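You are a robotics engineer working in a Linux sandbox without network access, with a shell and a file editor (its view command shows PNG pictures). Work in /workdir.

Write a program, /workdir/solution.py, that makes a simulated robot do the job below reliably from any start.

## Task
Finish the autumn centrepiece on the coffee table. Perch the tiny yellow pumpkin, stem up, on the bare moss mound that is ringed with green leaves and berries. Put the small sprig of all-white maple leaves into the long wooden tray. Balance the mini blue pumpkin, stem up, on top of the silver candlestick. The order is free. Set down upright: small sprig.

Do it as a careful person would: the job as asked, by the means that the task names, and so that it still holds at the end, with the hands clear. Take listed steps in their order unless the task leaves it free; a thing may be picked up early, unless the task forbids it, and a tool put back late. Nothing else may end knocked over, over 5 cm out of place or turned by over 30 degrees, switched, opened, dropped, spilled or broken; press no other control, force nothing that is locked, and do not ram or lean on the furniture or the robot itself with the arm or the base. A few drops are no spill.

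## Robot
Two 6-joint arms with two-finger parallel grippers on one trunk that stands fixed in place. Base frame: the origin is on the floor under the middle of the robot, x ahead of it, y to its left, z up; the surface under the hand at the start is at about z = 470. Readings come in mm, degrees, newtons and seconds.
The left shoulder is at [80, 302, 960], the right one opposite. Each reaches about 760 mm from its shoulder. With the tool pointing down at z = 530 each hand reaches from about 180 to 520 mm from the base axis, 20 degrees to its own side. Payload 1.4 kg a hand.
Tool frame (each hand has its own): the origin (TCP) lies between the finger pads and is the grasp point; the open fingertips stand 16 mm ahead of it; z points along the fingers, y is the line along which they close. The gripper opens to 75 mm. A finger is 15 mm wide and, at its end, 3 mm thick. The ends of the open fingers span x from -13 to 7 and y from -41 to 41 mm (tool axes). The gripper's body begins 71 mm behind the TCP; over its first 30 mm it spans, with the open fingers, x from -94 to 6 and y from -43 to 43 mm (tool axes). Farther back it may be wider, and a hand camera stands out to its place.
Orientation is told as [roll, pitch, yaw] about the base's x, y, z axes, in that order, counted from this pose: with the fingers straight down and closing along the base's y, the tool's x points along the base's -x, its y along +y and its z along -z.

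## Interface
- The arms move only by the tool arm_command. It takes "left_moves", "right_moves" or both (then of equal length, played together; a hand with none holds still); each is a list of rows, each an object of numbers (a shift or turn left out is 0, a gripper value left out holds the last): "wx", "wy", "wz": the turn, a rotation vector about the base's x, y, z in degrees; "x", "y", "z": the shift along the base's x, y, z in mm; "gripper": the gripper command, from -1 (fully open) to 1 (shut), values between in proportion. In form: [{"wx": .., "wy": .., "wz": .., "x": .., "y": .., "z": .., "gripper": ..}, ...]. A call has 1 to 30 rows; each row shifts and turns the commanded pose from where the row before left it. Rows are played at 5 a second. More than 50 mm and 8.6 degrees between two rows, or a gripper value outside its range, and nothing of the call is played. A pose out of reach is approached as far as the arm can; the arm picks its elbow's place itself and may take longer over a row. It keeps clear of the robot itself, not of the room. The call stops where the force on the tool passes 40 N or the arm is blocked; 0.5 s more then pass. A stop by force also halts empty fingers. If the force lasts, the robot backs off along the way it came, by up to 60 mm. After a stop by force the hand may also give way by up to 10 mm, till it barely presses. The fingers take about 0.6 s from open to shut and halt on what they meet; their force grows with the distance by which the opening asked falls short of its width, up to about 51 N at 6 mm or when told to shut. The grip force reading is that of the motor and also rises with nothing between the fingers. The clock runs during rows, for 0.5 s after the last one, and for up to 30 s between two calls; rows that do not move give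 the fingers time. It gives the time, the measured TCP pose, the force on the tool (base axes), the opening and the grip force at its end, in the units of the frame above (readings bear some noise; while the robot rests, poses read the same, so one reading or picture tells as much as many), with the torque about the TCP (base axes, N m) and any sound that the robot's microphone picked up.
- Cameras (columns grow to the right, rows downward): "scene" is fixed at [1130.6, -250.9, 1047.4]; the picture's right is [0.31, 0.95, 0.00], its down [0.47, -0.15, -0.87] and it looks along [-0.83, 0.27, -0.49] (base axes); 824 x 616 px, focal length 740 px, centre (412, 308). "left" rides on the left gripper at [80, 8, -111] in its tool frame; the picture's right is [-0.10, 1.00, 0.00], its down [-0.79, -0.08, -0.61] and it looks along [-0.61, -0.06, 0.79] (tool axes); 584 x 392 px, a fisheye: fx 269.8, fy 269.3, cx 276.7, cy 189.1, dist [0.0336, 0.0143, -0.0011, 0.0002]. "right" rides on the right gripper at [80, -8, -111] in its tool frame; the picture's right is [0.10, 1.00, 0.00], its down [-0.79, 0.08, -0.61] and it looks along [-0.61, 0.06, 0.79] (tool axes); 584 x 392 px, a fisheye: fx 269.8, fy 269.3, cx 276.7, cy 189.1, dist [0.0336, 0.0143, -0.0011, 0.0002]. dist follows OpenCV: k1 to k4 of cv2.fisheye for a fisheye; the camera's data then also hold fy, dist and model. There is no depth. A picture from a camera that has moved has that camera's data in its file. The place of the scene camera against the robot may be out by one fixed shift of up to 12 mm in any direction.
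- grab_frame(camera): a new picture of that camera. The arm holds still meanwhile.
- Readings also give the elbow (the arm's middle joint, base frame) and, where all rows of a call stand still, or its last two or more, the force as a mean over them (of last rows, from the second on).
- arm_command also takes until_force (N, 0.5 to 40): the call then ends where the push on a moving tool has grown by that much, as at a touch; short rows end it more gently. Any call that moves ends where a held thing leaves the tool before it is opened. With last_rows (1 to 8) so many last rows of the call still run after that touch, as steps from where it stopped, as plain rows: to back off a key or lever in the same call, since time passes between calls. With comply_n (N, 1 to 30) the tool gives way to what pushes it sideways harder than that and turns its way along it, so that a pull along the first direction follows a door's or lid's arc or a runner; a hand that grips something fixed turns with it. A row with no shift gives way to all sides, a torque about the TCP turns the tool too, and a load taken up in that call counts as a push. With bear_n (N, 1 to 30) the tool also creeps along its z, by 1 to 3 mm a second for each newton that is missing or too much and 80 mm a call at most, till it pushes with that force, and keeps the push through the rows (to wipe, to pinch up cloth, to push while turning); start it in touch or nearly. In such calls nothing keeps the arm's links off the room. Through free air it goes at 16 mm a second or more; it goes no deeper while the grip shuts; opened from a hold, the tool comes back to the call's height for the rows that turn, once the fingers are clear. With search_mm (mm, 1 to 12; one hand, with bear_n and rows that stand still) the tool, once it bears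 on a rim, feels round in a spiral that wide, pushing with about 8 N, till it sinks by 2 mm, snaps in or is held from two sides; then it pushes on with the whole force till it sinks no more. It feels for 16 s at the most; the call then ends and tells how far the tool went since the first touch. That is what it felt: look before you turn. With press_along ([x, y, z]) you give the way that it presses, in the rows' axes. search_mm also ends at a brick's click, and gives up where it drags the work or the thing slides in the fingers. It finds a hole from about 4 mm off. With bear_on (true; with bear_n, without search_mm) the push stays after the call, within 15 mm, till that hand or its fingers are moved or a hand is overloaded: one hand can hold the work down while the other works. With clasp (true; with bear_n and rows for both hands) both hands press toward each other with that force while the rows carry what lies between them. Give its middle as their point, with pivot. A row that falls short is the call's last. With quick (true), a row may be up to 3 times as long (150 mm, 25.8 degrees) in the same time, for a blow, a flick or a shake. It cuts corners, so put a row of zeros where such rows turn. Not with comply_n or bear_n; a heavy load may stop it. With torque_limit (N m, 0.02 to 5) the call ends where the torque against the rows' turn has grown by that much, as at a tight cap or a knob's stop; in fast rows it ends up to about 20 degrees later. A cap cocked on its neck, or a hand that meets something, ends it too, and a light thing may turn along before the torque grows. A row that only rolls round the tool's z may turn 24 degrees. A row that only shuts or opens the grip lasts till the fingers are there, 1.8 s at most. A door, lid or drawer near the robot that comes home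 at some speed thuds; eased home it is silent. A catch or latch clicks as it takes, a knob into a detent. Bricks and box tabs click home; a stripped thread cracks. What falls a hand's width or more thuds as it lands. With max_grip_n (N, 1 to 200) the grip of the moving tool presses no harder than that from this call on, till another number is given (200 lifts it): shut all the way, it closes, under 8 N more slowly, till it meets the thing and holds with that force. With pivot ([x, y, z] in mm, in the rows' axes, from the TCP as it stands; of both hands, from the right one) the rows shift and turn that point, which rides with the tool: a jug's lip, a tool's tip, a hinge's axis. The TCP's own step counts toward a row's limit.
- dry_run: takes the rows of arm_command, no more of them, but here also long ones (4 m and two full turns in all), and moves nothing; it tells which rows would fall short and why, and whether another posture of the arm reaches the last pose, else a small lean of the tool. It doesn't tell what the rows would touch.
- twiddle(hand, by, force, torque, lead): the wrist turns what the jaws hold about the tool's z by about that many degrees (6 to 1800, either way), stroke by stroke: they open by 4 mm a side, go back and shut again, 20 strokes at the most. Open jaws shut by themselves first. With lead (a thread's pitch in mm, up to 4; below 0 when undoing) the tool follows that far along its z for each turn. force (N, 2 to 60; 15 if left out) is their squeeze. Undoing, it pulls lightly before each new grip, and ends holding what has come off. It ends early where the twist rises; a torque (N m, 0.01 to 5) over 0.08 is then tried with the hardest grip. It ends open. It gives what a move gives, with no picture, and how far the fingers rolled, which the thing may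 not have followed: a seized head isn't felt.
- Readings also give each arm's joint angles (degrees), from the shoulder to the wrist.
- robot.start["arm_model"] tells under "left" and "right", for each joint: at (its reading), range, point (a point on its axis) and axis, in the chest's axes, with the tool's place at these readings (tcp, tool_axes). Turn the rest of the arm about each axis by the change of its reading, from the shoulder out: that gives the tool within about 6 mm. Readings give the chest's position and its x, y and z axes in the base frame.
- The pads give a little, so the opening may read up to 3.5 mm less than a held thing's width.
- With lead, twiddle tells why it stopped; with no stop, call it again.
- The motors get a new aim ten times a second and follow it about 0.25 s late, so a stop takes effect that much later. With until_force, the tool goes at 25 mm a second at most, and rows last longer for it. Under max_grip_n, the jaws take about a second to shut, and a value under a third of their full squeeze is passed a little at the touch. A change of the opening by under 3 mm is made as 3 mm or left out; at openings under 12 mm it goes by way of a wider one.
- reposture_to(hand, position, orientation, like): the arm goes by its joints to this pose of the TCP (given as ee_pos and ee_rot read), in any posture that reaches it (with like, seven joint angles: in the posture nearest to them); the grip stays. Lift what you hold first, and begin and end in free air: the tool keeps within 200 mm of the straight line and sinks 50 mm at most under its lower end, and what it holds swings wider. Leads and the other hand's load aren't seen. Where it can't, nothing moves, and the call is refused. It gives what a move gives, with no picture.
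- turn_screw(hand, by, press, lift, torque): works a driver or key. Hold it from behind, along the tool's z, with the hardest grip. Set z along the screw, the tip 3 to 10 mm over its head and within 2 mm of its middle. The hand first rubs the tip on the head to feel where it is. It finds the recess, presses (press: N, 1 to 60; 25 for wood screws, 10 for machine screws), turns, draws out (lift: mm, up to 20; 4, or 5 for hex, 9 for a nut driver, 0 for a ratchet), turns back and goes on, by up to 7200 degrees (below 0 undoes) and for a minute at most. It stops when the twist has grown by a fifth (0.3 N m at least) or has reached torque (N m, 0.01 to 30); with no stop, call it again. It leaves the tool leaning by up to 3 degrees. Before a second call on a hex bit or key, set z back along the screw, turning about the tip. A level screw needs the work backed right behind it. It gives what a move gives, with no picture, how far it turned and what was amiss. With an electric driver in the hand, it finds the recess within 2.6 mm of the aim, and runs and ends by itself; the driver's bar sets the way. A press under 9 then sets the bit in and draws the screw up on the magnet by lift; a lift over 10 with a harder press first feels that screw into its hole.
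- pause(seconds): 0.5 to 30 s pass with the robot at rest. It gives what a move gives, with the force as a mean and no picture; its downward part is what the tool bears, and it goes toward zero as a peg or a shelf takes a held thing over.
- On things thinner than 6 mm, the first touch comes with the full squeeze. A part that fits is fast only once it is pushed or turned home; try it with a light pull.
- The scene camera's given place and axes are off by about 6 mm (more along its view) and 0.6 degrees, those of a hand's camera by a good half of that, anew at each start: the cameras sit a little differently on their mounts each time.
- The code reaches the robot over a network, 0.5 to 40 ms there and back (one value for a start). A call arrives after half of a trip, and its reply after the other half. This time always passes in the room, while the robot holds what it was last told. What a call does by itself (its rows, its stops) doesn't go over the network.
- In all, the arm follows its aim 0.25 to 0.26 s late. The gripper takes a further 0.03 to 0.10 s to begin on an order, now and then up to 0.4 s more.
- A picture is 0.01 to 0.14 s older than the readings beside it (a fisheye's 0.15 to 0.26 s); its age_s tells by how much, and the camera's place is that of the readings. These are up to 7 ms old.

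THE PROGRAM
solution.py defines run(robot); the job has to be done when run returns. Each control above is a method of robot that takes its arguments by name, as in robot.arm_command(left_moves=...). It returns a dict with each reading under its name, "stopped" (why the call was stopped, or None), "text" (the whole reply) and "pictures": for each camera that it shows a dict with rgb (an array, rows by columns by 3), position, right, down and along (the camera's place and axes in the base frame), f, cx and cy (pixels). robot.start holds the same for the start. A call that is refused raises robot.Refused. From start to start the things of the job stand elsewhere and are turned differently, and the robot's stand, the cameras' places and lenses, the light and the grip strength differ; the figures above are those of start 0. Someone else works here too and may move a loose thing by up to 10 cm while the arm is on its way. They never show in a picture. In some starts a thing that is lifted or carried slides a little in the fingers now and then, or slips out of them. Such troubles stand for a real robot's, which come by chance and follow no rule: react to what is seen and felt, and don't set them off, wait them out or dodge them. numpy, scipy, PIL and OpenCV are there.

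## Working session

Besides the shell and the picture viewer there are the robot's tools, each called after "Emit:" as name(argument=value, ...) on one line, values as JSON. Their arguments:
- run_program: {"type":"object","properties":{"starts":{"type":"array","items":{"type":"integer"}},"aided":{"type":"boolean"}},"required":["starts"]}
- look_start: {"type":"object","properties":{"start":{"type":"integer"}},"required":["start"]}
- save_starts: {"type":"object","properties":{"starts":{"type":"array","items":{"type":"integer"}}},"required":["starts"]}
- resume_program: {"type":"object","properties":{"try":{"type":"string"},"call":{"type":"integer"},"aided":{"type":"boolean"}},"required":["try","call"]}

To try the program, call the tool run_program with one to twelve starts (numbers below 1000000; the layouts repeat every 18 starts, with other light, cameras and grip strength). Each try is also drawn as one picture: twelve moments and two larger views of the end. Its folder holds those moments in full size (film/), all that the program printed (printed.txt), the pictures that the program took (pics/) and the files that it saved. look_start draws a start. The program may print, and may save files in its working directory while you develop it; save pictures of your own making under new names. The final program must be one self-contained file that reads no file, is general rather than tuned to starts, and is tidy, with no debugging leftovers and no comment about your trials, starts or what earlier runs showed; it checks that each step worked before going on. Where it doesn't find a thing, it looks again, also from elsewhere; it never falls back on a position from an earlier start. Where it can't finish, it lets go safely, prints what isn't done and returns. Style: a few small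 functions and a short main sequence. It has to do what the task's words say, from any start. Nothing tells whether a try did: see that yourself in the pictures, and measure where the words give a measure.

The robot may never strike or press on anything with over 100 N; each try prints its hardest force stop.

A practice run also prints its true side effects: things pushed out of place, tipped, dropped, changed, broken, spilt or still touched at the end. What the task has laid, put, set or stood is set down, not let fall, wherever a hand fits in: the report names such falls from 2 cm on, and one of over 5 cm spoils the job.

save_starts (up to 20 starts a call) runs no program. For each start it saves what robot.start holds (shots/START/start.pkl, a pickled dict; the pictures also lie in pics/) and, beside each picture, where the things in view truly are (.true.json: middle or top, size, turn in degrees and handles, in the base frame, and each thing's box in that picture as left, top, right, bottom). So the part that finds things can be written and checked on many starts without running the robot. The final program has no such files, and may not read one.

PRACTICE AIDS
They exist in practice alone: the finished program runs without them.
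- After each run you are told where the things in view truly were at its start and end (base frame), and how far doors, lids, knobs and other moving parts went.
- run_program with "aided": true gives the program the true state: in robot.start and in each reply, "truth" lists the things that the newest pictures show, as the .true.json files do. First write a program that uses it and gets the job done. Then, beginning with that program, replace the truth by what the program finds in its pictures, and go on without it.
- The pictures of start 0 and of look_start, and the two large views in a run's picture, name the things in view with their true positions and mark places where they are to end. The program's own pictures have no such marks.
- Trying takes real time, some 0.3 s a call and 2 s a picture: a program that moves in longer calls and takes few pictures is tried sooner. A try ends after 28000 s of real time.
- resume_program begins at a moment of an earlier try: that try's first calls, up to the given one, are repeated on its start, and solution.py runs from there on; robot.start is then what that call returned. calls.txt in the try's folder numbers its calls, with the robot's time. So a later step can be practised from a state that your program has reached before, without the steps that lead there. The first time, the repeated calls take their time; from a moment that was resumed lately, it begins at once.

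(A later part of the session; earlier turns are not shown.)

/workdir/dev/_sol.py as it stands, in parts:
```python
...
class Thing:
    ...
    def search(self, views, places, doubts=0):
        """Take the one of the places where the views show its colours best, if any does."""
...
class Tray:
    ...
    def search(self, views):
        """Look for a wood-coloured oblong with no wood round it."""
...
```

View /workdir/runs/017_start9099/film.png

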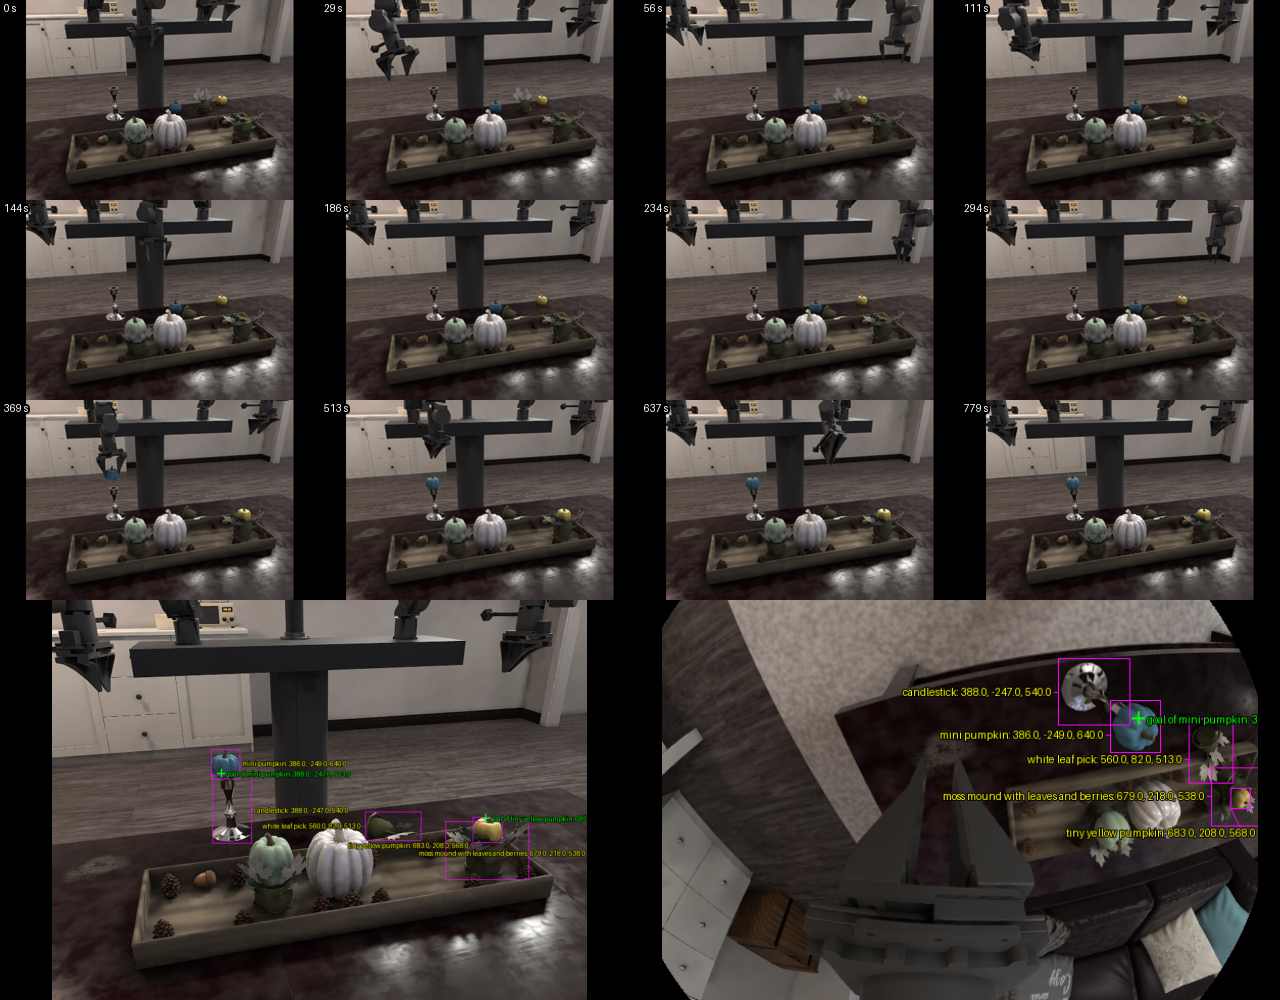

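```bash
cd /workdir/dev; cat > t_slide2.py <<'E'
import re,sys,os,numpy as np
vec=lambda s:np.array(s.split(),float)
for r in [r for r in sorted(os.listdir('/workdir/runs')) if any(r.startswith(a) for a in sys.argv[1:])]:
    o={'yellow':[],'blue':[]};W={'yellow':[],'blue':[]};x=''
    for l in open(f'/workdir/runs/{r}/notes.txt'):
        m=re.search(r'^(\d+) +track (\w+) .*moved \[(.*?)\].* w ([\d.]+)',l)
        if m and m[2] in o and float(m[4])<{'yellow':53,'blue':61}[m[2]]: o[m[2]].append(int(round(vec(m[3])[2])));W[m[2]].append(float(m[4]))
        m=re.search(r'sank .*foot \[(.*?)\]',l)
        if m: x+=f' {vec(m[1])[2]:.0f}'
        m=re.search(r'^(\d+) +track white .*moved \[(.*?)\]',l)
        if m: s=vec(m[2]).round()
    print(r[4:],*[f'{o[k]} w{np.ptp(W[k]):.1f}' for k in o if W[k]],'foot',x,'sprig last',s)
E
python t_slide2.py 017 015
```

```text
start54 [-1, 0, 0, 0, 0] w0.0 [1, 0, 0, 0, 0] w0.0 foot  478 529 609 sprig last [ 7. -2. -1.]
start57 [-1, 0, 0, 0, 0] w0.0 [0, 0, 0, 0, 0] w0.0 foot  480 543 610 sprig last [ 2. -2. -1.]
start63 [-1, 0, 0, 0, 0] w0.0 [1, -1, 0, 0, 0] w0.0 foot  478 539 610 sprig last [1. 0. 1.]
start64 [0, 0, 0, 0, 0] w0.0 [0, 0, 0, 0, 0] w0.0 foot  482 543 612 sprig last [ 1.  1. -4.]
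start65 [0, 1, 0, 0, 0] w0.0 [1, 0, 0, 0, 0] w0.0 foot  481 543 615 sprig last [-1. -1.  0.]
start67 [0, 0, 0, 0, 0] w0.0 [1, -1, 0, 0, 0] w0.0 foot  478 545 610 sprig last [ 1. -1. -4.]
start68 [0, 0, 0, 0, 0] w0.0 [2, 0, 1, 0, 0] w0.9 foot  481 543 612 sprig last [-1. -4.  1.]
start69 [-1, 0, 0, 0, 0] w0.0 [0, -1, 0, 1, 0] w0.4 foot  477 536 607 sprig last [ 2.  0. -3.]
start70 [0, 0, 0, 0, 0] w0.0 [1, 2, -1, 1, 0] w0.3 foot  480 527 615 sprig last [-0. -4. -4.]
start71 [-3, 1, 0, 0, 0] w0.0 [0, 0, 0, 0, 0] w0.0 foot  480 541 610 sprig last [ 0. -2. -2.]
start10100 [-1, 0, 0, 0, 0] w0.0 [1, 0, 0, 0, 0] w0.0 foot  478 539 610 sprig last [0. 0. 0.]
start1091 [-2, 0, 0, 0, 0] w0.0 [1, 0, 0, 0, 0] w0.0 foot  480 539 613 sprig last [-1. -5. -2.]
start11101 [0, 0, 0, 0, 0] w0.0 [0, 0, 0, 0, 0] w0.0 foot  480 545 611 sprig last [ 2. -3. -2.]
start12102 [-1, 0, 0, 0, 0] w0.0 [1, 0, 0, 0, 0] w0.0 foot  477 536 611 sprig last [-0. -2.  0.]
start2092 [0, -1, 0, 0, 0] w0.2 [1, 0, 0, 0, 0] w0.0 foot  479 543 612 sprig last [-3. -4. -4.]
start3093 [-1, 0, 0, 0, 0] w0.0 [1, 0, 0, 0, 0] w0.0 foot  476 537 607 sprig last [ 1.  0. -2.]
start4094 [0, 0, 0, 0, 0] w0.0 [0, 0, 0, 0, 0] w0.0 foot  479 540 612 sprig last [0. 1. 1.]
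start5095 [0, 2, 0, 0, 0] w0.5 [1, -1, 0, 0, 0] w0.0 foot  479 540 611 sprig last [-1.  2.  0.]
start6096 [1, 0, 0, 0, 0] w0.2 [1, 0, 0, 0, 0] w0.0 foot  478 543 613 sprig last [ 0. -2. -3.]
start7097 [-1, 0, 0, 0, 0] w0.0 [2, -1, 0, 0, 0] w0.0 foot  484 538 612 sprig last [ 0. -3. -3.]
start8098 [0, -1, 0, 0, 0] w0.5 [0, 0, 0, 0, 0] w0.0 foot  483 538 612 sprig last [-6. -7. -5.]
start9099 [-1, 0, 0, 0, 0] w0.0 [1, 0, 0, 0, 0] w0.0 foot  539 611 sprig last [ 2. -0. -1.]
```

```bash
cd /workdir; ls; wc -l src/*.py; cat src/a_geometry.py src/b_arm.py
```

```text
dev
pics
runs
shots
solution.py
src
start0
  105 src/a_geometry.py
  126 src/b_arm.py
  136 src/c_view.py
  230 src/d_things.py
   49 src/e_calib.py
   77 src/f_routes.py
  125 src/g_scene.py
   81 src/h_plan.py
  110 src/i_job.py
 1039 total
"""Finish the autumn centrepiece: white sprig into the tray, yellow pumpkin onto the
moss mound, blue pumpkin onto the candlestick.

The hand cameras are first calibrated on the fingers and the tray. Each thing is then
found by its colour, measured by its outline, carried on a route that is checked
against everything seen, and set down under the camera's eye.
Lengths are in mm, angles in degrees, poses are 4 x 4 matrices in the base frame.
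"""
from itertools import product

import cv2
import numpy as np
from scipy.ndimage import map_coordinates
from scipy.spatial import cKDTree
from scipy.spatial.transform import Rotation


class Trouble(Exception):
    """A step did not work out."""


# ---------------------------------------------------------------- geometry

X, Y, Z = np.eye(3)
TOOL_DOWN = np.diag([-1.0, 1.0, -1.0, 1.0])


def unit(v):
    return v / (np.linalg.norm(v, axis=-1, keepdims=True) + 1e-9)


def frame(origin=(0, 0, 0), axes=np.eye(3)):
    pose = np.eye(4)
    pose[:3, :3], pose[:3, 3] = axes, origin
    return pose


def turn(rotation_vector):
    return frame(axes=cv2.Rodrigues(np.radians(np.asarray(rotation_vector, float)))[0])


def carried(pose, points):
    return np.asarray(points) @ pose[:3, :3].T + pose[:3, 3]


def nudged(pose, change):
    """The pose shifted by change[:3] and turned about its origin by change[3:]."""
    return frame(pose[:3, 3] + change[:3], turn(change[3:])[:3, :3] @ pose[:3, :3])


def backed(pose, way):
    return pose @ frame(-way * Z)


def raised(pose, way):
    return frame(way * Z) @ pose


def upright(pose):
    return frame(pose[:3, 3]) @ turn(np.degrees(np.arctan2(pose[1, 0], pose[0, 0])) * Z)


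def change_between(start, end):
    rotation = Rotation.from_matrix(end[:3, :3] @ start[:3, :3].T)
    return np.r_[end[:3, 3] - start[:3, 3], rotation.as_rotvec(degrees=True)]


def distance(start, end):
    return np.linalg.norm(end[:3, 3] - start[:3, 3])


def line(start, end, step):
    """Poses along the straight way from start to end, without the start."""
    change = change_between(start, end)
    count = int(max(distance(start, end) / step, np.linalg.norm(change[3:]) / 7)) + 1
    return [nudged(start, change * (k + 1) / count) for k in range(count)]


def leaning(yaw, tilt):
    """Tool axes that face the way of yaw, the fingers swung forward by tilt."""
    return turn(yaw * Z) @ turn(-tilt * Y) @ TOOL_DOWN


def ring(radius, height, count=12):
    angle = np.arange(count) * 2 * np.pi / count
    return np.c_[radius * np.cos(angle), radius * np.sin(angle), np.full(count, height)]


def lathe(profile, count=12):
    return np.vstack([ring(radius, height, count) for radius, height in profile])


def lattice(*ranges):
    return np.stack(np.meshgrid(*ranges, indexing="ij"), -1).reshape(-1, len(ranges))


def silhouette(points, eye):
    """40 points on the outline of a convex body as seen from eye, the upper half first, and the way outward."""
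    ahead = unit(points.mean(0) - eye)
    side = unit(np.cross(ahead, Z))
    outward = ring(1, 0, 40) @ np.array([side, np.cross(side, ahead), ahead])
    rays = (points - eye) / ((points - eye) @ ahead)[:, None]
    return points[np.argmax(rays @ outward.T, axis=0)], outward


# ---------------------------------------------------------------- arms

UPPER_ARM, FOREARM, FOREARM_KINK, WRIST_LINK = 264.0, 252.2, 13.76, 74.0
WRIST_TO_TCP = np.array([44.0, 0.0, 166.3])
WRIST_SAG = 0.8
JOINT_PLAY = np.array([0.25, 0.75, 0.25, 0.25, 0.3, 0.3])
FULL_OPENING = 75.0


class Arm:
    """One arm. Its poses are true ones: the readings with the joint errors taken out."""

    def __init__(self, robot, side):
        self.robot, self.side, self.reading = robot, side, robot.start
        self.sign = 1 if side == "left" else -1
        self.base = np.array([60.0, 300.0 * self.sign, robot.start["chest position"][2]])
        self.joint_errors, self.lead = np.zeros(6), np.zeros(6)
        ahead = unit(np.array([-0.609, -0.060 * self.sign, 0.791]))
        right = unit(np.array([-0.097 * self.sign, 0.995, 0.0]))
        axes = np.array([right, np.cross(ahead, right), ahead]).T
        self.mount = frame([80.5, 7.8 * self.sign, -110.8], axes)
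        self.mount_error = np.zeros(3)
        rgb = robot.start["pictures"][side]["rgb"].astype(np.float32)
        self.grey = (rgb[335:365, 230:340].mean((0, 1)) + rgb[300:320, 190:370].mean((0, 1))) / 2
        self.load, self.hold = None, None

    def angles(self, pose):
        """Joint angles for a tool pose; out of reach, the elbow is straight."""
        cross = pose[:3, 3] - pose[:3, :3] @ WRIST_TO_TCP - self.base
        swing = np.degrees(np.arctan2(cross[1], cross[0]))
        tool = turn(-swing * Z)[:3, :3] @ pose[:3, :3]
        tilt = np.arctan2(tool[0, 2], -tool[2, 2])
        out = np.hypot(cross[0], cross[1]) - 20 - WRIST_LINK * np.sin(tilt)
        up = cross[2] + WRIST_LINK * np.cos(tilt)
        cosine = (out ** 2 + up ** 2 - UPPER_ARM ** 2 - FOREARM ** 2) / (2 * UPPER_ARM * FOREARM)
        elbow = np.arccos(np.clip(cosine, -1, 1))
        shoulder = np.arctan2(out, up) - np.arctan2(FOREARM * np.sin(elbow), UPPER_ARM + FOREARM * np.cos(elbow))
        front = np.array([np.cos(tilt), 0, np.sin(tilt)]) @ tool
        pitch = np.pi - tilt - shoulder - elbow - np.radians(FOREARM_KINK)
        return np.r_[swing, np.degrees([shoulder, elbow, pitch, np.arcsin(tool[1, 2]), np.arctan2(front[1], -front[0])])]

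    def linkage(self, angles):
        """Tool pose for joint angles, and a point on each joint's axis."""
        axes = [Z, Y, Y, Y, -X, Z]
        links = [20 * X, UPPER_ARM * Z, FOREARM * Z, WRIST_LINK * Z, 0 * Z, WRIST_TO_TCP]
        pose, points = frame(self.base), []
        for axis, angle, link in zip(axes, angles + [0, 0, 0, FOREARM_KINK, 0, 0], links):
            points.append(pose[:3, 3])
            pose = pose @ turn(angle * axis) @ frame(link)
        return pose, np.array(points)

    def errors(self, angles):
        """By how much the true joint angles exceed the read ones."""
        return self.joint_errors + [0, 0, 0, WRIST_SAG * np.sin(np.radians(angles[1:4].sum() + FOREARM_KINK)), 0, 0]

    def corrected(self, pose):
        """The true pose for a read one."""
        angles = self.angles(pose)
        return self.linkage(angles + self.errors(angles))[0]

    @property
    def pose(self):
        axes = Rotation.from_euler("xyz", self.reading[self.side + "_ee_rot"], degrees=True).as_matrix()
        return self.corrected(frame(self.reading[self.side + "_ee_pos"], axes) @ TOOL_DOWN)

    @property
    def opening(self):
        return self.reading[self.side + "_width"]

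    def command(self, rows, **options):
        for first in range(0, len(rows), 30):
            try:
                self.reading = self.robot.arm_command(**{self.side + "_moves": rows[first:first + 30]}, **options)
            except self.robot.Refused as refusal:
                raise Trouble(f"a move of the {self.side} arm was refused: {refusal}")
            if self.load and self.opening < self.load.width / 2:
                thing, self.load = self.load, None
                raise Trouble(f"the {thing.name} slipped out of the fingers")
            if self.reading["stopped"]:
                raise Trouble(f"the {self.side} arm was stopped: {self.reading['stopped']}")

    def follow(self, poses):
        """Go through the poses and come to rest. Each joint's aim leads it by the play that friction gives it."""
        path = [self.angles(pose) for pose in [self.pose, *poses]]
        leads = [self.lead]
        for before, after in zip(path, path[1:]):
            leads.append(np.clip(leads[-1] + 4 * JOINT_PLAY * (after - before), -JOINT_PLAY, JOINT_PLAY))
        aims = [self.linkage(angles - self.errors(angles) + lead)[0] for angles, lead in zip(path, leads)]
        aims = aims[:1] + [pose for a, b in zip(aims, aims[1:]) for pose in line(a, b, 40)]
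        self.command([dict(zip(("x", "y", "z", "wx", "wy", "wz"), change_between(a, b).tolist()))
                      for a, b in zip(aims, aims[1:])] + [{}])
        self.lead = np.clip(path[-1] + leads[-1] - self.angles(self.pose), -JOINT_PLAY, JOINT_PLAY)
        if distance(self.pose, poses[-1]) > 25:
            raise Trouble(f"the {self.side} arm did not get where it was sent")

    def move(self, target, step=15):
        self.follow(line(self.pose, target, step))

    def edge_to(self, target):
        """Work off in small steps what a move has left."""
        for _ in range(5):
            if distance(self.pose, target) > 2:
                self.move(nudged(self.pose, change_between(self.pose, target) / 2), step=2)

    def touch_down(self, target):
        """Sink in small steps, keeping over the target, until the load stands and holds the hand up.

        The higher above the target, the clearer that has to be felt. Then stop pressing.
        """
        held_up = 0
        while held_up < np.clip(1.5 + (self.pose - target)[2, 3] / 2, 2, 4.5):
            before = self.pose
            if before[2, 3] < target[2, 3] - 20:
                raise Trouble(f"the {self.load.name} met nothing to stand on")
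            step = change_between(before, target) * [0.4, 0.4, 0, 0.4, 0.4, 0.4] - [0, 0, 2, 0, 0, 0]
            self.follow([nudged(before, step)])
            held_up = max(held_up + 1.8 - (before - self.pose)[2, 3], 0)
        self.command([{"z": held_up + 2}])

    def grip(self, opening, force=20):
        self.command([{"gripper": 1 - 2 * opening / FULL_OPENING}, {}], max_grip_n=force)

    def look(self):
        return View(self, self.robot.grab_frame(camera=self.side)["pictures"][self.side])
```

```bash
cd /workdir; cat src/c_view.py src/d_things.py
```

```text
# ---------------------------------------------------------------- pictures

# log(green / red), log(green / blue) and log(brightness), all against the grey gripper
COLOURS = {
    "table": (-0.29, -0.03, -0.9), "sheen": (-0.16, -0.03, -0.2), "wood": (-0.10, 0.16, 0.3),
    "cone": (-0.26, 0.21, -0.35), "moss": (0.01, 0.30, 0.1), "pale": (-0.02, 0.02, 0.6),
    "green": (0.12, 0.14, 1.0), "blue": (0.42, -0.17, 0.2), "yellow": (-0.10, 0.54, 0.85),
}
FINGER = np.array([[5, 0, 16], [-4, 0, 16], [7, 2, 13], [7, 0, -65], [7, 27, -65], [-60, 0, -65], [-60, 25, -65]])
PALM = lattice([-94, 8], np.linspace(-65, 65, 5), [-125, -62])


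def sample(image, pixels):
    return map_coordinates(image, [pixels[..., 1], pixels[..., 0]], order=1, mode="nearest")


class View:
    """A picture of a hand camera: where it was taken, its colours and what the hand hides."""

    def __init__(self, arm, picture):
        self.arm, self.lens = arm, picture
        axes = np.array([picture["right"], picture["down"], picture["along"]]).T
        self.read_pose = frame(picture["position"], axes) @ np.linalg.inv(arm.mount)
        self.settle()
        rgb = picture["rgb"].astype(np.float32)
        self.rgb = cv2.GaussianBlur(rgb, (0, 0), 0.8) / arm.grey
        self.colours = self.classify(rgb * arm.grey.mean() / arm.grey, arm.grey.mean())
        self.free = np.zeros(rgb.shape[:2], np.uint8)
        cv2.circle(self.free, (round(picture["cx"]), round(picture["cy"])), 290, 1, -1)
        self.free[:3], self.free[:, :3] = 0, 0
        finger = FINGER + Y * arm.opening / 2
        for part in (PALM, finger, finger * [1, -1, 1]):
            self.hide(carried(self.hand, part))

    @staticmethod
    def classify(rgb, grey):
        """For each named colour, a map of how likely each pixel is to be of it."""
        red, green, blue = cv2.split(np.log(cv2.GaussianBlur(rgb, (0, 0), 1.5) + 6))
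        shade = np.dstack([green - red, green - blue, green - np.log(grey + 6)])
        misfit = np.array([np.square((shade - c) / [0.05, 0.05, 0.6]).sum(2) for c in COLOURS.values()], np.float32)
        likeness = np.exp((misfit.min(0) - misfit) / 2)
        return dict(zip(COLOURS, likeness / likeness.sum(0)))

    def hide(self, points):
        """Leave out the part of the picture that a convex body covers."""
        outline = cv2.convexHull(np.int32(self.project(points)))
        cv2.fillConvexPoly(self.free, outline, 0)
        cv2.polylines(self.free, [outline], True, 0, 7)

    def settle(self):
        """Work out where hand and camera were, by the arm's present calibration."""
        self.hand = self.arm.corrected(self.read_pose)
        self.camera = self.hand @ frame(self.arm.mount_error) @ self.arm.mount

    def project(self, points):
        camera, lens = self.camera, self.lens
        ray = (points - camera[:3, 3]) @ camera[:3, :3]
        off_axis = np.hypot(ray[..., 0], ray[..., 1]) + 1e-9
        angle = np.arctan2(off_axis, ray[..., 2])
        scale = angle * np.polyval([*lens["dist"][::-1], 1], angle ** 2) / off_axis
        return ray[..., :2] * scale[..., None] * [lens["f"], lens["fy"]] + [lens["cx"], lens["cy"]]

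    def value(self, image, pixels):
        column, row = np.moveaxis(np.clip(pixels + 0.5, 0, np.array(image.shape[::-1]) - 1).astype(int), -1, 0)
        return image[row, column]


def colour_share(views, colours, points):
    """How much of the given colours the views show at each group of points (groups, points, 3)."""
    shown, seen = 0.0, 0.0
    for view in views:
        pixels = view.project(points)
        free = view.value(view.free, pixels)
        shown += (view.value(sum(view.colours[c] for c in colours), pixels) * free).mean(-1)
        seen += free.mean(-1)
    return shown / (seen + 0.1)


def edge_shifts(image, pixels, normals, reach):
    """How far along its normal each pixel has an edge, and how strong that is.

    A one-channel image has to fall outward there; in a colour image any step counts.
    """
    steps = np.arange(-reach - 1.5, reach + 1.6, 0.5)
    spots = pixels[:, None] + steps[:, None] * normals[:, None]
    sideways = (normals[:, ::-1] * [1.5, -1.5])[:, None]
    profiles = np.array([sum(sample(channel, spots + k * sideways) for k in (-1, 0, 1)) / 3
                         for channel in cv2.split(image)])
    drops = profiles[..., :-6] - profiles[..., 6:]
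    strength = drops[0] if len(drops) == 1 else np.linalg.norm(drops, axis=0)
    shifts = steps[3:-3]
    best = np.argmax(strength * np.exp(-0.5 * (shifts / (1.2 * reach)) ** 2), axis=1)
    return shifts[best], np.maximum(strength[np.arange(len(best)), best], 0)


def fit(outlines, start, spread, reaches, guess=None):
    """Adjust parameters until a model's outlines lie on the edges in the pictures.

    outlines(x) lists (image, mask, pixels, normals). Returns the parameters and the share
    of the visible outline that found its edge.
    """
    start, spread = np.asarray(start, float), np.asarray(spread, float)
    x = start if guess is None else guess
    for reach in reaches:
        parts = outlines(x)
        pixels, normals = (np.vstack([part[k] for part in parts]) for k in (2, 3))
        seen = np.concatenate([sample(mask, p) for _, mask, p, _ in parts]) > 0
        shifts, strength = np.hstack([edge_shifts(image, p, n, reach) for image, _, p, n in parts])
        if seen.sum() < 8:
            return start, 0.0
        trust = seen * np.minimum(strength / (np.median(strength[seen]) + 1e-6), 1)
        slopes = np.array([((np.vstack([part[2] for part in outlines(x + step)]) - pixels) * normals).sum(1) / 0.05
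                           for step in np.diag(spread * 0.05)]).T
        step = np.zeros(len(x))
        for _ in range(8):
            weighted = slopes.T * trust / (1 + ((shifts - slopes @ step) / (0.25 * reach)) ** 2)
            step = np.linalg.solve(weighted @ slopes + np.eye(len(x)), weighted @ shifts + (start - x) / spread)
        x = x + step * spread
    return x, np.mean(abs(shifts - slopes @ step)[seen] < 1.5)


def traced(view, image, points, outward, mask=None):
    """One entry for fit: an outline in space as it lies in a view."""
    pixels = view.project(points)
    ahead = unit(points - view.camera[:3, 3])
    along = view.project(points + np.cross(ahead, outward)) - pixels
    return image, view.free if mask is None else mask, pixels, unit(along[:, ::-1] * [1, -1])


def traced_edge(view, image, start, end, outward, count, mask=None):
    """The same for a straight edge; outward tells roughly which side is outside."""
    points = np.linspace(start, end, 2 * count + 1)[1::2]
    across = unit(np.cross(points - view.camera[:3, 3], end - start))
    return traced(view, image, points, across * np.sign(across @ outward)[:, None], mask)


# ---------------------------------------------------------------- things

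TABLE_HEIGHT = 470.0


def veins(leaves, shares):
    """Points part of the way from each leaf's foot, which is given first, to its tips."""
    feet, tips = leaves[:, :1], leaves[:, 1:]
    return np.vstack([(feet + share * (tips - feet)).reshape(-1, 3) for share in shares])


def stances_at(spots):
    """Upright poses on the spots, turned every way."""
    return [frame(spot) @ turn(yaw * Z) for spot in spots for yaw in range(0, 360, 10)]


class Thing:
    """Something round, made of convex bodies that are given as (radius, height) profiles.

    It is searched for by its colours and measured by its outline, in a picture that is
    tinted to bring it out. Its pose has its origin in the middle of its foot.
    """

    def __init__(self, name, colours, tint, profiles, bulk=()):
        self.name, self.colours, self.tint = name, colours, tint
        self.pose, self.found, self.attempts, self.tried = np.eye(4), False, 0, []
        self.bodies = [lathe(profile, 60) for profile in profiles]
        self.cloud = lathe([point for profile in (*profiles, bulk) for point in profile], 20)
        self.height = np.vstack(self.bodies)[:, 2].max()
        self.inside, self.outside = (np.vstack([(body.mean(0) + scale * (body - body.mean(0)))[::2 * len(body) // 60 + 1]
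                                                for body in self.bodies]) for scale in (0.8, 1.5))

    @property
    def place(self):
        return self.pose[:3, 3]

    @property
    def top(self):
        return self.place + self.height * Z

    def perches(self):
        """How a load may stand on it."""
        return stances_at([self.top])

    def tinted(self, view):
        return view.rgb if self.tint is None else view.rgb @ np.float32(self.tint)

    def outlines(self, view, image, pose):
        return [traced(view, image, *silhouette(carried(pose, body), view.camera[:3, 3])) for body in self.bodies]

    def search(self, views, places, doubts=0):
        """Take the one of the places where the views show its colours best, if any does."""
        inside, outside = (points @ self.pose[:3, :3].T for points in (self.inside, self.outside))
        score = colour_share(views, self.colours, places[:, None] + inside) - doubts
        places, score = places[score > 0.2], score[score > 0.2]
        score -= 0.7 * colour_share(views, self.colours, places[:, None] + outside)
        self.score = score.max(initial=0)
        if score.max(initial=0) < 0.2:
            return False
        self.pose = frame(places[score.argmax()], self.pose[:3, :3])
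        return True

    def measure(self, views, spread):
        """Shift it along its axes until its outline fits the views; tells how much of the outline does."""
        images = [self.tinted(view) for view in views]

        def outlines(shift):
            return [part for view, image in zip(views, images)
                    for part in self.outlines(view, image, self.pose @ frame(shift))]

        shift, match = fit(outlines, np.zeros(3), spread, (10, 7, 5, 3, 3))
        self.pose = self.pose @ frame(shift)
        self.match = match
        return match

    def find(self, views, places):
        """Look for it on all the places; where it was before counts a little more."""
        before = self.pose = upright(self.pose)
        doubts = np.minimum(np.linalg.norm(places - self.place, axis=1) / 1500, 0.1) * self.place.any()
        self.found = self.search(views, places, doubts) and self.measure(views, [8, 8, 2]) > 0.25
        if not self.found:
            self.pose = before
        return self.found

    def track(self, views, reach=(40, 40, 0), spread=(4, 4, 3)):
        """Bring its place up to date from close views; in the newest it should be about the same."""
        before, shifts = self.pose, lattice(*(np.arange(-way, way + 1, 2) for way in reach))
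        if self.search(views[-1:], carried(before, shifts), np.linalg.norm(shifts, axis=1) / 100):
            fits = []
            for self.pose in (self.pose, before):
                self.measure(views, spread)
                fits.append((self.measure(views[-1:], np.divide(spread, 20)), self.pose))
            self.match, self.pose = max(fits, key=lambda entry: entry[0])
            if self.match > 0.3 and distance(before, self.pose) < 25:
                return
        self.pose = before
        raise Trouble(f"the {self.name} is not where it should be")


class Pumpkin(Thing):
    """It is held round its middle, with the fingertips reaching past that by bite."""

    force, overhang = 18, np.empty((0, 3))

    def __init__(self, name, colour, tint, radius, height, bite, release):
        angle = np.radians(np.arange(-85, 86, 10))
        profile = np.c_[radius * np.cos(angle) ** 0.75, height / 2 * (1 + np.sign(angle) * abs(np.sin(angle)) ** 0.75)]
        super().__init__(name, [colour], tint, [profile], [(4, height + 10)])
        self.width, self.opening, self.release = 2 * radius, 2 * radius + 14, release
        self.grips = [(frame(height / 2 * Z) @ leaning(0, tilt) @ frame([2, 0, bite - 16]), (tilt - 12) ** 2 / 150)
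                      for tilt in (-12, 0, 12, 20, 27, 33, 38, 43, 47, 51)]

    def stances(self):
        return stances_at([self.place])


class Sprig(Thing):
    """A moss dome with three stiff leaves. It is held by the tallest leaf."""

    width, opening, release, force = 1.5, 44.0, 14.0, 45
    # the foot of each leaf's blade and its three main tips
    LEAVES = np.array([[(-30.5, -3.5, 77), (-33.5, 8.5, 124), (-64.5, -10.5, 91), (0.5, 2.5, 92)],
                       [(6.5, -2, 67), (14.5, 11.5, 109), (35.5, -15.5, 84), (-21.5, 13.5, 82)],
                       [(38.5, 6.5, 52), (46.5, 21.5, 78), (58.5, -1.5, 64), (17.5, 20.5, 59)]])
    PINCH, PINCH_NORMAL = np.array([-40.5, -1, 97]), unit(np.array([-0.195, 0.937, -0.29]))

    def __init__(self):
        super().__init__("white sprig", ["moss"], (-0.6, 1.6, -1.0),
                         [[(23.5, 5), (23.5, 20), (20.5, 33), (13, 44), (3, 49)]], [(35, 3)])
        self.bodies.append(lathe([(34, 1), (34, 4)], 60))
        self.veins = veins(self.LEAVES, (0.25, 0.5, 0.7, 0.85))
        self.overhang = self.cloud = np.vstack([self.cloud, veins(self.LEAVES, np.linspace(0, 1, 5))])
        self.grips = []
        for angle, side in product((-15, 0, 15, 30, 45, 60), (1, -1)):
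            down = unit(np.cross(self.PINCH_NORMAL, np.cross(self.PINCH_NORMAL, Z)))
            ahead, across = carried(turn(-angle * self.PINCH_NORMAL), down), side * self.PINCH_NORMAL
            axes = np.array([np.cross(across, ahead), across, ahead]).T
            self.grips.append((frame(self.PINCH, axes) @ frame([3, 0, -2]), (angle - 20) ** 2 / 300))

    def stances(self):
        return [self.pose]

    def find(self, views, places):
        if not super().find(views, places):
            return False
        poses = [self.pose @ turn(yaw * Z) for yaw in range(0, 360, 2)]
        score = colour_share(views, ["pale"], np.array([carried(pose, self.veins) for pose in poses]))
        self.pose = poses[np.convolve(np.tile(score, 3), np.hanning(9), "same")[180:360].argmax()]
        self.leaf_score = np.round(score, 2)
        self.found = score.max() > 0.35
        return self.found


class Mound(Thing):
    """A flat top of moss in a ring of leaves and berries; its y points to the tray's near end."""

    LEAVES = np.array([[(9, -33, 77), (64, -18, 80), (33, -77, 120), (-19, -68, 98)],
                       [(9, -33, 77), (40, -10, 68), (-16, -36, 74), (-21, -52, 83)],
                       [(22, 25, 70), (40, 14, 85), (48, 47, 115), (16, 70, 90)],
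                       [(-5, 50, 55), (-20, 75, 80), (-5, 92, 80), (10, 75, 85)],
                       [(-26, -14, 55), (-45, 10, 52), (-60, -28, 68), (-25, -45, 52)]])

    def __init__(self):
        super().__init__("moss mound", ["moss"], (-0.3, 1.6, -1.3), [[(27.3, 65)]], [(35, 10), (35, 35)])
        self.cloud = np.vstack([self.cloud, veins(self.LEAVES, np.linspace(0, 1, 7))])

    def perches(self):
        """Only so do the fingers come down in the gaps between its leaves."""
        return [self.pose @ frame(self.height * Z) @ turn(yaw * Z) for yaw in np.r_[-60:-9:10, 120:171:10]]

    def outlines(self, view, image, pose):
        """Its far edge and its flanks: the near edge has moss behind it."""
        points, outward = silhouette(carried(pose, self.bodies[0]), view.camera[:3, 3])
        return [traced(view, image, points[np.r_[-2:23]], outward[np.r_[-2:23]])]


class Tray:
    """The long wooden tray; its pose has its origin under its middle."""

    HALF, RIM, FLOOR = np.array([105.0, 350.0, 0.0]), 42.0, 8.0
    name, pose = "wooden tray", None

    def tinted(self, view):
        return view.rgb @ np.float32([-0.3, 1.6, -1.0])

    def outlines(self, view, image, pose):
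        """The foot of the walls that face the camera and the top of the others."""
        eye = carried(np.linalg.inv(pose), view.camera[:3, 3])
        parts = []
        for out, along, count in [(X, Y, 36), (-X, Y, 36), (Y, X, 12), (-Y, X, 12)]:
            facing = (eye - out * self.HALF) @ out > 0
            middle = out * self.HALF + (0 if facing else self.RIM) * Z
            ends = carried(pose, [middle - along * self.HALF, middle + along * self.HALF])
            parts.append(traced_edge(view, image, *ends, pose[:3, :3] @ (out + (-Z if facing else Z)), count))
        return parts

    def border(self, margin, height, step):
        x, y, _ = self.HALF + margin
        return np.vstack([lattice([-x, x], np.arange(-y, y + 1, step), [height]),
                          lattice(np.arange(-x, x + 1, step), [-y, y], [height])])

    def search(self, views):
        """Look for a wood-coloured oblong with no wood round it."""
        places = lattice(np.arange(350, 800, 12), np.arange(-400, 400, 12), [TABLE_HEIGHT])
        best = 0.3
        for yaw in range(-20, 21, 5):
            inner, outer = (colour_share(views, ["wood", "cone"],
                                         places[:, None] + carried(turn(yaw * Z), self.border(margin, 25, 80)))
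                            for margin in (-22, 28))
            if max(inner - outer) > best:
                best, self.pose = max(inner - outer), frame(places[np.argmax(inner - outer)]) @ turn(yaw * Z)
        return self.pose is not None

    def depth(self, points):
        """How far inside its outline points lie, seen from above."""
        return (self.HALF - abs(carried(np.linalg.inv(self.pose), points)))[..., :2].min(-1)

    def floor(self, step, margin=30):
        x, y, _ = self.HALF - margin
        return carried(self.pose, lattice(np.arange(-x, x + 1, step), np.arange(-y, y + 1, step), [self.FLOOR]))

    def map(self, views):
        """Points on its walls and in its contents, which are taken to be about as tall as wide."""
        spots = self.floor(7, 14) + 22 * Z
        filled = colour_share(views, ["pale", "green", "moss", "cone"], spots[:, None]) > 0.6
        tops = np.minimum(cKDTree(spots[~filled]).query(spots)[0] * 3.2, 118)
        layers = [spots[filled & (tops >= rise)] + rise * Z for rise in range(-14, 119, 12)]
        return np.vstack([*layers, carried(self.pose, self.border(-4, self.RIM, 8))])
```

```bash
cd /workdir; cat src/e_calib.py src/f_routes.py src/g_scene.py
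```

```text
# ---------------------------------------------------------------- calibration

# the outline of an open finger as its camera sees it: start, end and the way outward
FINGER_EDGES = [((-3.9, 37.5, 16), (-18.9, 37.5, 0), -Y), ((-18.9, 37.5, 0), (-34.1, 37.5, -25), -Y),
                ((7, 38.9, 13), (7, 44.8, -16), Y), ((7, 44.8, -16), (7, 57.3, -45), Y),
                ((5.1, 37.7, 16), (5.1, 38.7, 16), X + Z)]


def calibrate_mount(arm, views):
    """Find how the camera sits on the hand from the open fingers: they are grey in every view."""
    stack = np.array([view.rgb for view in views])
    fingers = -np.minimum(abs(np.diff(stack, axis=3)).sum(3).mean(0) + 0.5 * stack[..., 1].std(0), 0.45)
    view, everywhere = views[0], np.ones(fingers.shape)

    def outlines(shift):
        arm.mount_error = shift
        view.settle()
        return [traced_edge(view, fingers, *carried(view.hand, np.array([start, end]) * mirror),
                            view.hand[:3, :3] @ (mirror * out), 10, everywhere)
                for start, end, out in FINGER_EDGES for mirror in (np.ones(3), np.array([1, -1, 1]))]

    outlines(fit(outlines, np.zeros(3), [2, 2, 2.5], (16, 12, 8, 5, 3, 3))[0])


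def calibrate_joints(arms, views, marks, tinted, reaches):
    """Fit the arms' joint errors and the places of the marks, which stand on the table, to all views."""
    usual = [frame([350, 200 * arm.sign, 800]) @ TOOL_DOWN for arm in arms]
    images = [[tinted(mark, view) for mark in marks] for view in views]
    poses = [mark.pose @ frame((TABLE_HEIGHT - mark.pose[2, 3]) * Z) for mark in marks]

    def outlines(x):
        for arm, pose, error in zip(arms, usual, x[:12].reshape(2, 6)):
            arm.joint_errors = arm.angles(nudged(pose, error)) - arm.angles(pose)
        for mark, pose, shift in zip(marks, poses, x[14:].reshape(-1, 2)):
            mark.pose = frame([*shift, x[12]]) @ pose @ turn(x[13] * Z)
        for view in views:
            view.settle()
        return [part for view, row in zip(views, images) for mark, image in zip(marks, row)
                for part in mark.outlines(view, image, mark.pose)]

    spread = 2 * [1.5, 1.5, 1.5, 2.5, 2.5, 2.5] + [0.5, 5] + [50, 50] * len(marks)
    guess = np.zeros(len(spread))
    guess[:12] = np.ravel([change_between(pose, arm.linkage(arm.angles(pose) + arm.joint_errors)[0])
                           for arm, pose in zip(arms, usual)])
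    x, match = fit(outlines, 0 * guess, spread, reaches, guess)
    outlines(x)
    return match


# ---------------------------------------------------------------- routes

JOINT_RANGES = np.array([[-140, 140], [-80, 114], [20, 155], [-84, 84], [-84, 84], [-114, 114]])
CROSSBAR_MIDDLE, CROSSBAR_HALF, COLUMN_RADIUS = np.array([20, 0, 826]), np.array([140, 420, 31]), 85

# balls (x, y, z, radius) that fill a finger, from its pad on, and the rest of the hand
FINGER_BALLS = np.array([[x, radius, z, radius] for z, back, radius in [(13, -10, 3), (0, -16, 4), (-16, -26, 6),
                                                                        (-34, -38, 9), (-54, -48, 13)]
                         for x in np.linspace(7 - radius, back, 3)])
BODY_BALLS = np.array([[x, y, -90, 21] for x in (-12, -44, -76) for y in (-50, -17, 17, 50)]
                      + [[80, 0, -111, 22], [45, 0, -125, 22], [-44, 0, -130, 48], [-44, 0, -170, 50]])


def ease(arm, pose):
    """The arm's least margin to its joint limits (degrees) and to the robot's trunk (mm)."""
    angles = arm.angles(pose)
    margin = min((angles - JOINT_RANGES[:, 0]).min(), (JOINT_RANGES[:, 1] - angles).min())
    if margin < 0:
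        return margin
    joints = arm.linkage(angles)[1]
    parts = np.vstack([joints[2:4].mean(0), joints[3:5], carried(pose, [[80, 0, -111], [-44, 0, -90], [0, 0, 0]])])
    to_crossbar = np.linalg.norm(np.maximum(abs(parts - CROSSBAR_MIDDLE) - CROSSBAR_HALF, 0), axis=1)
    to_column = np.hypot(parts[:, 0], parts[:, 1]) - COLUMN_RADIUS
    return min(margin, (np.minimum(to_crossbar, to_column) - [50, 70, 65, 40, 80, 50]).min())


def balls_for(opening, load):
    """Balls that fill the hand and its load, in the tool frame."""
    finger = FINGER_BALLS + [0, opening / 2, 0, 0]
    return np.vstack([finger, finger * [1, -1, 1, 1], BODY_BALLS, np.c_[load, np.zeros(len(load))]])


def hand_balls(arm):
    return balls_for(arm.opening, carried(arm.hold, arm.load.cloud) if arm.load else np.empty((0, 3)))


def gaps(obstacles, pose, balls):
    """The room round each ball. The table is flat and well known, so it may be passed closer."""
    centres = carried(pose, balls[:, :3])
    above_table = centres[:, 2] - balls[:, 3] - TABLE_HEIGHT
    return np.minimum(obstacles.query(centres, distance_upper_bound=100)[0] - balls[:, 3], 3 * above_table + 12)


def swing(arm, start, end):
    """Poses on the way from start to end if the joints turn evenly."""
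    first, last = arm.angles(start), arm.angles(end)
    count = int(np.max(abs(last - first) / [3, 3, 4, 5, 5, 5])) + 2
    return [arm.linkage(angles)[0] for angles in np.linspace(first, last, count)[1:]]


def way_up(arm, pose, height):
    """Poses from a pose up to a height, stepping forward where the robot's crossbar is in the way."""
    way, least = [pose], min(ease(arm, pose), 0) - 3
    while way[-1][2, 3] < height - 1 and way[-1][0, 3] < pose[0, 3] + 100:
        higher = raised(way[-1], min(height - way[-1][2, 3], 20))
        way.append(higher if ease(arm, higher) > least else frame(15 * X) @ way[-1])
    return way


def travel(arm, goal, obstacles):
    """Go up, across and down to the goal: with a load as low as leaves room, without one high."""
    start, balls, best, least = arm.pose, hand_balls(arm), None, 20
    ends = [(end[:2, 3], gaps(obstacles, end, balls).min()) for end in (start, goal)]
    for height in TABLE_HEIGHT + (np.r_[0:330:25] if arm.load else np.r_[200:330:25, 175:0:-25]):
        up, down = way_up(arm, start, height), way_up(arm, goal, height)[::-1]
        route = up + up[-1:] + swing(arm, up[-1], down[0]) + down
        lack = max(min(35, *(room - 3 + 0.3 * np.linalg.norm(pose[:2, 3] - end) for end, room in ends))
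                   - gaps(obstacles, pose, balls).min() for pose in route)
        if lack < least and min(ease(arm, pose) for pose in route) > min(ease(arm, start), 0) - 5:
            best, least = route, lack - 2
        if least < 0:
            break
    if not best:
        raise Trouble(f"there is no free way for the {arm.side} arm")
    arm.follow(best)


# ---------------------------------------------------------------- the scene

# x, y, z, yaw and tilt of the left hand; the right one mirrors them
LOOKOUTS = [(330, 430, 750, 15, -6), (320, 200, 740, -10, -6), (360, -10, 730, -35, 12),
            (470, 130, 700, -25, 32), (430, 230, 700, 30, 25), (450, 380, 700, -35, 20)]
LOOKOUT_CHANGES = [(0, 0, 0, 0, 0), (20, -40, 0, 15, 0), (10, 40, 0, -15, 5)]
PARKING = (290, 480, 800, 20, 0)


class Scene:
    """The two arms and what they know of the table."""

    def __init__(self, robot):
        self.arms = [Arm(robot, side) for side in ("left", "right")]
        self.tray, self.sprig = Tray(), Sprig()
        self.yellow = Pumpkin("yellow pumpkin", "yellow", (0.3, 1.0, -1.3), 25.4, 39, 8, 10)
        self.blue = Pumpkin("blue pumpkin", "blue", (-1.5, 0.5, 1.0), 29.0, 45, 12, 14)
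        self.candlestick = Thing("candlestick", ["pale"], None, [[(43.7, 0), (43.7, 3)], [(20.8, 140)]],
                                 [(28, 14)] + [(15, height) for height in range(24, 140, 9)])
        self.mound = Mound()
        self.loose = [self.sprig, self.yellow, self.blue, self.candlestick]
        self.jobs = [(self.sprig, None), (self.yellow, self.mound), (self.blue, self.candlestick)]
        self.fixed, self.rounds = np.zeros((1, 3)), 0

    def obstacles(self, *but):
        but += tuple(arm.load for arm in self.arms)
        return cKDTree(np.vstack([self.fixed] + [carried(thing.pose, thing.cloud)
                                                 for thing in (*self.loose, self.mound) if thing not in but]))

    def go(self, arm, x, y, z, yaw, tilt):
        """Bring the hand to a lookout, or as far above it as leaves good room."""
        goal, obstacles = frame([x, y * arm.sign, z]) @ leaning(yaw * arm.sign, tilt), self.obstacles()
        while gaps(obstacles, goal, hand_balls(arm)).min() < 45:
            goal = raised(goal, 10)
        travel(arm, goal, obstacles)

    def make_way(self, arm):
        """Park the other arm."""
        for other in self.arms:
            if other is not arm and distance(other.pose, frame(np.multiply(PARKING[:3], [1, other.sign, 1]))) > 40:
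                self.go(other, *PARKING)

    def tour(self, arm):
        """Views of the table from all lookouts of one arm; each round takes them from a little elsewhere."""
        self.make_way(arm)
        views = []
        for lookout in LOOKOUTS:
            self.go(arm, *np.add(lookout, LOOKOUT_CHANGES[self.rounds % len(LOOKOUT_CHANGES)]))
            views.append(arm.look())
            if arm.load:
                views[-1].hide(carried(views[-1].hand @ arm.hold, arm.load.cloud))
        return views

    def places(self):
        """Where a loose thing could be: on the table, on the tray's floor or on its support."""
        table = lattice(np.arange(150, 820, 8), np.arange(-680, 680, 8), [TABLE_HEIGHT])
        floor = self.tray.floor(8)
        floor = floor[self.obstacles(*self.loose).query(floor + 22 * Z)[0] > 15]
        tops = [support.top + lattice([-8, 0, 8], [-8, 0, 8], [0]) for support in (self.mound, self.candlestick)]
        return np.vstack([table[self.tray.depth(table) < -15], floor, *tops])

    def table_spots(self, thing):
        """Free spots on the table that both arms reach."""
        table = lattice(np.arange(220, 480, 10), np.arange(-120, 121, 10), [TABLE_HEIGHT])
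        return roomiest(table[self.tray.depth(table) < 0], self.obstacles(thing), 60, 5)

    def tray_spots(self, thing):
        return roomiest(self.tray.floor(5), self.obstacles(thing), 42, 6)

    def held(self, thing):
        return any(arm.load is thing for arm in self.arms)

    def in_place(self, thing, support):
        if not thing.found or self.held(thing):
            return False
        if support:
            return np.linalg.norm(thing.place - support.top) < 22
        return self.tray.depth(thing.place) > 25 and thing.place[2] < TABLE_HEIGHT + 25

    def open_jobs(self):
        """First that of a thing in a hand, last those that have often gone wrong."""
        return sorted((job for job in self.jobs if not self.in_place(*job)),
                      key=lambda job: (not self.held(job[0]), job[0].attempts // 3))

    def look_round(self):
        """Look at the table with both hands and find the things anew."""
        views = [view for arm in self.arms[::-1] for view in self.tour(arm)]
        self.rounds += 1
        self.understand(views)

    def understand(self, views):
        if len(self.fixed) == 1:
            self.calibrate(views)
            self.map_tray(views)
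        for thing, support in self.jobs:
            if not self.held(thing):
                thing.find(views, self.places())
            if support and not self.in_place(thing, support):
                support.find(views, self.tray.floor(6) if support is self.mound else self.places())

    def calibrate(self, views):
        for arm in self.arms:
            calibrate_mount(arm, [view for view in views if view.arm is arm])
        for view in views:
            view.settle()
        if not self.tray.search(views):
            raise Trouble("the tray was not found")
        calibrate_joints(self.arms, views, [self.tray], lambda _, view: cv2.GaussianBlur(
            1 - view.colours["table"] - view.colours["sheen"], (0, 0), 3), (30, 24, 16, 10, 8))
        for reaches in [(16, 16, 12, 10, 7), (10, 7, 5, 3)]:
            marks = [self.tray] + [thing for thing in self.loose[1:] if thing.find(views, self.places())]
            match = calibrate_joints(self.arms, views, marks, lambda mark, view: mark.tinted(view), reaches)
        if match < 0.5:
            raise Trouble("the hands' pictures do not agree")

    def map_tray(self, views):
        if not self.mound.find(views, self.tray.floor(6)):
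            raise Trouble("the moss mound was not found")
        outward = unit((self.mound.place - self.tray.pose[:3, 3]) * [1, 1, 0])
        self.mound.pose = frame(self.mound.place, np.array([np.cross(outward, Z), outward, Z]).T)
        contents = self.tray.map(views)
        round_mound = contents - self.mound.place
        self.fixed = contents[(np.hypot(*round_mound.T[:2]) > 95) | (round_mound[:, 2] < 45)]
```

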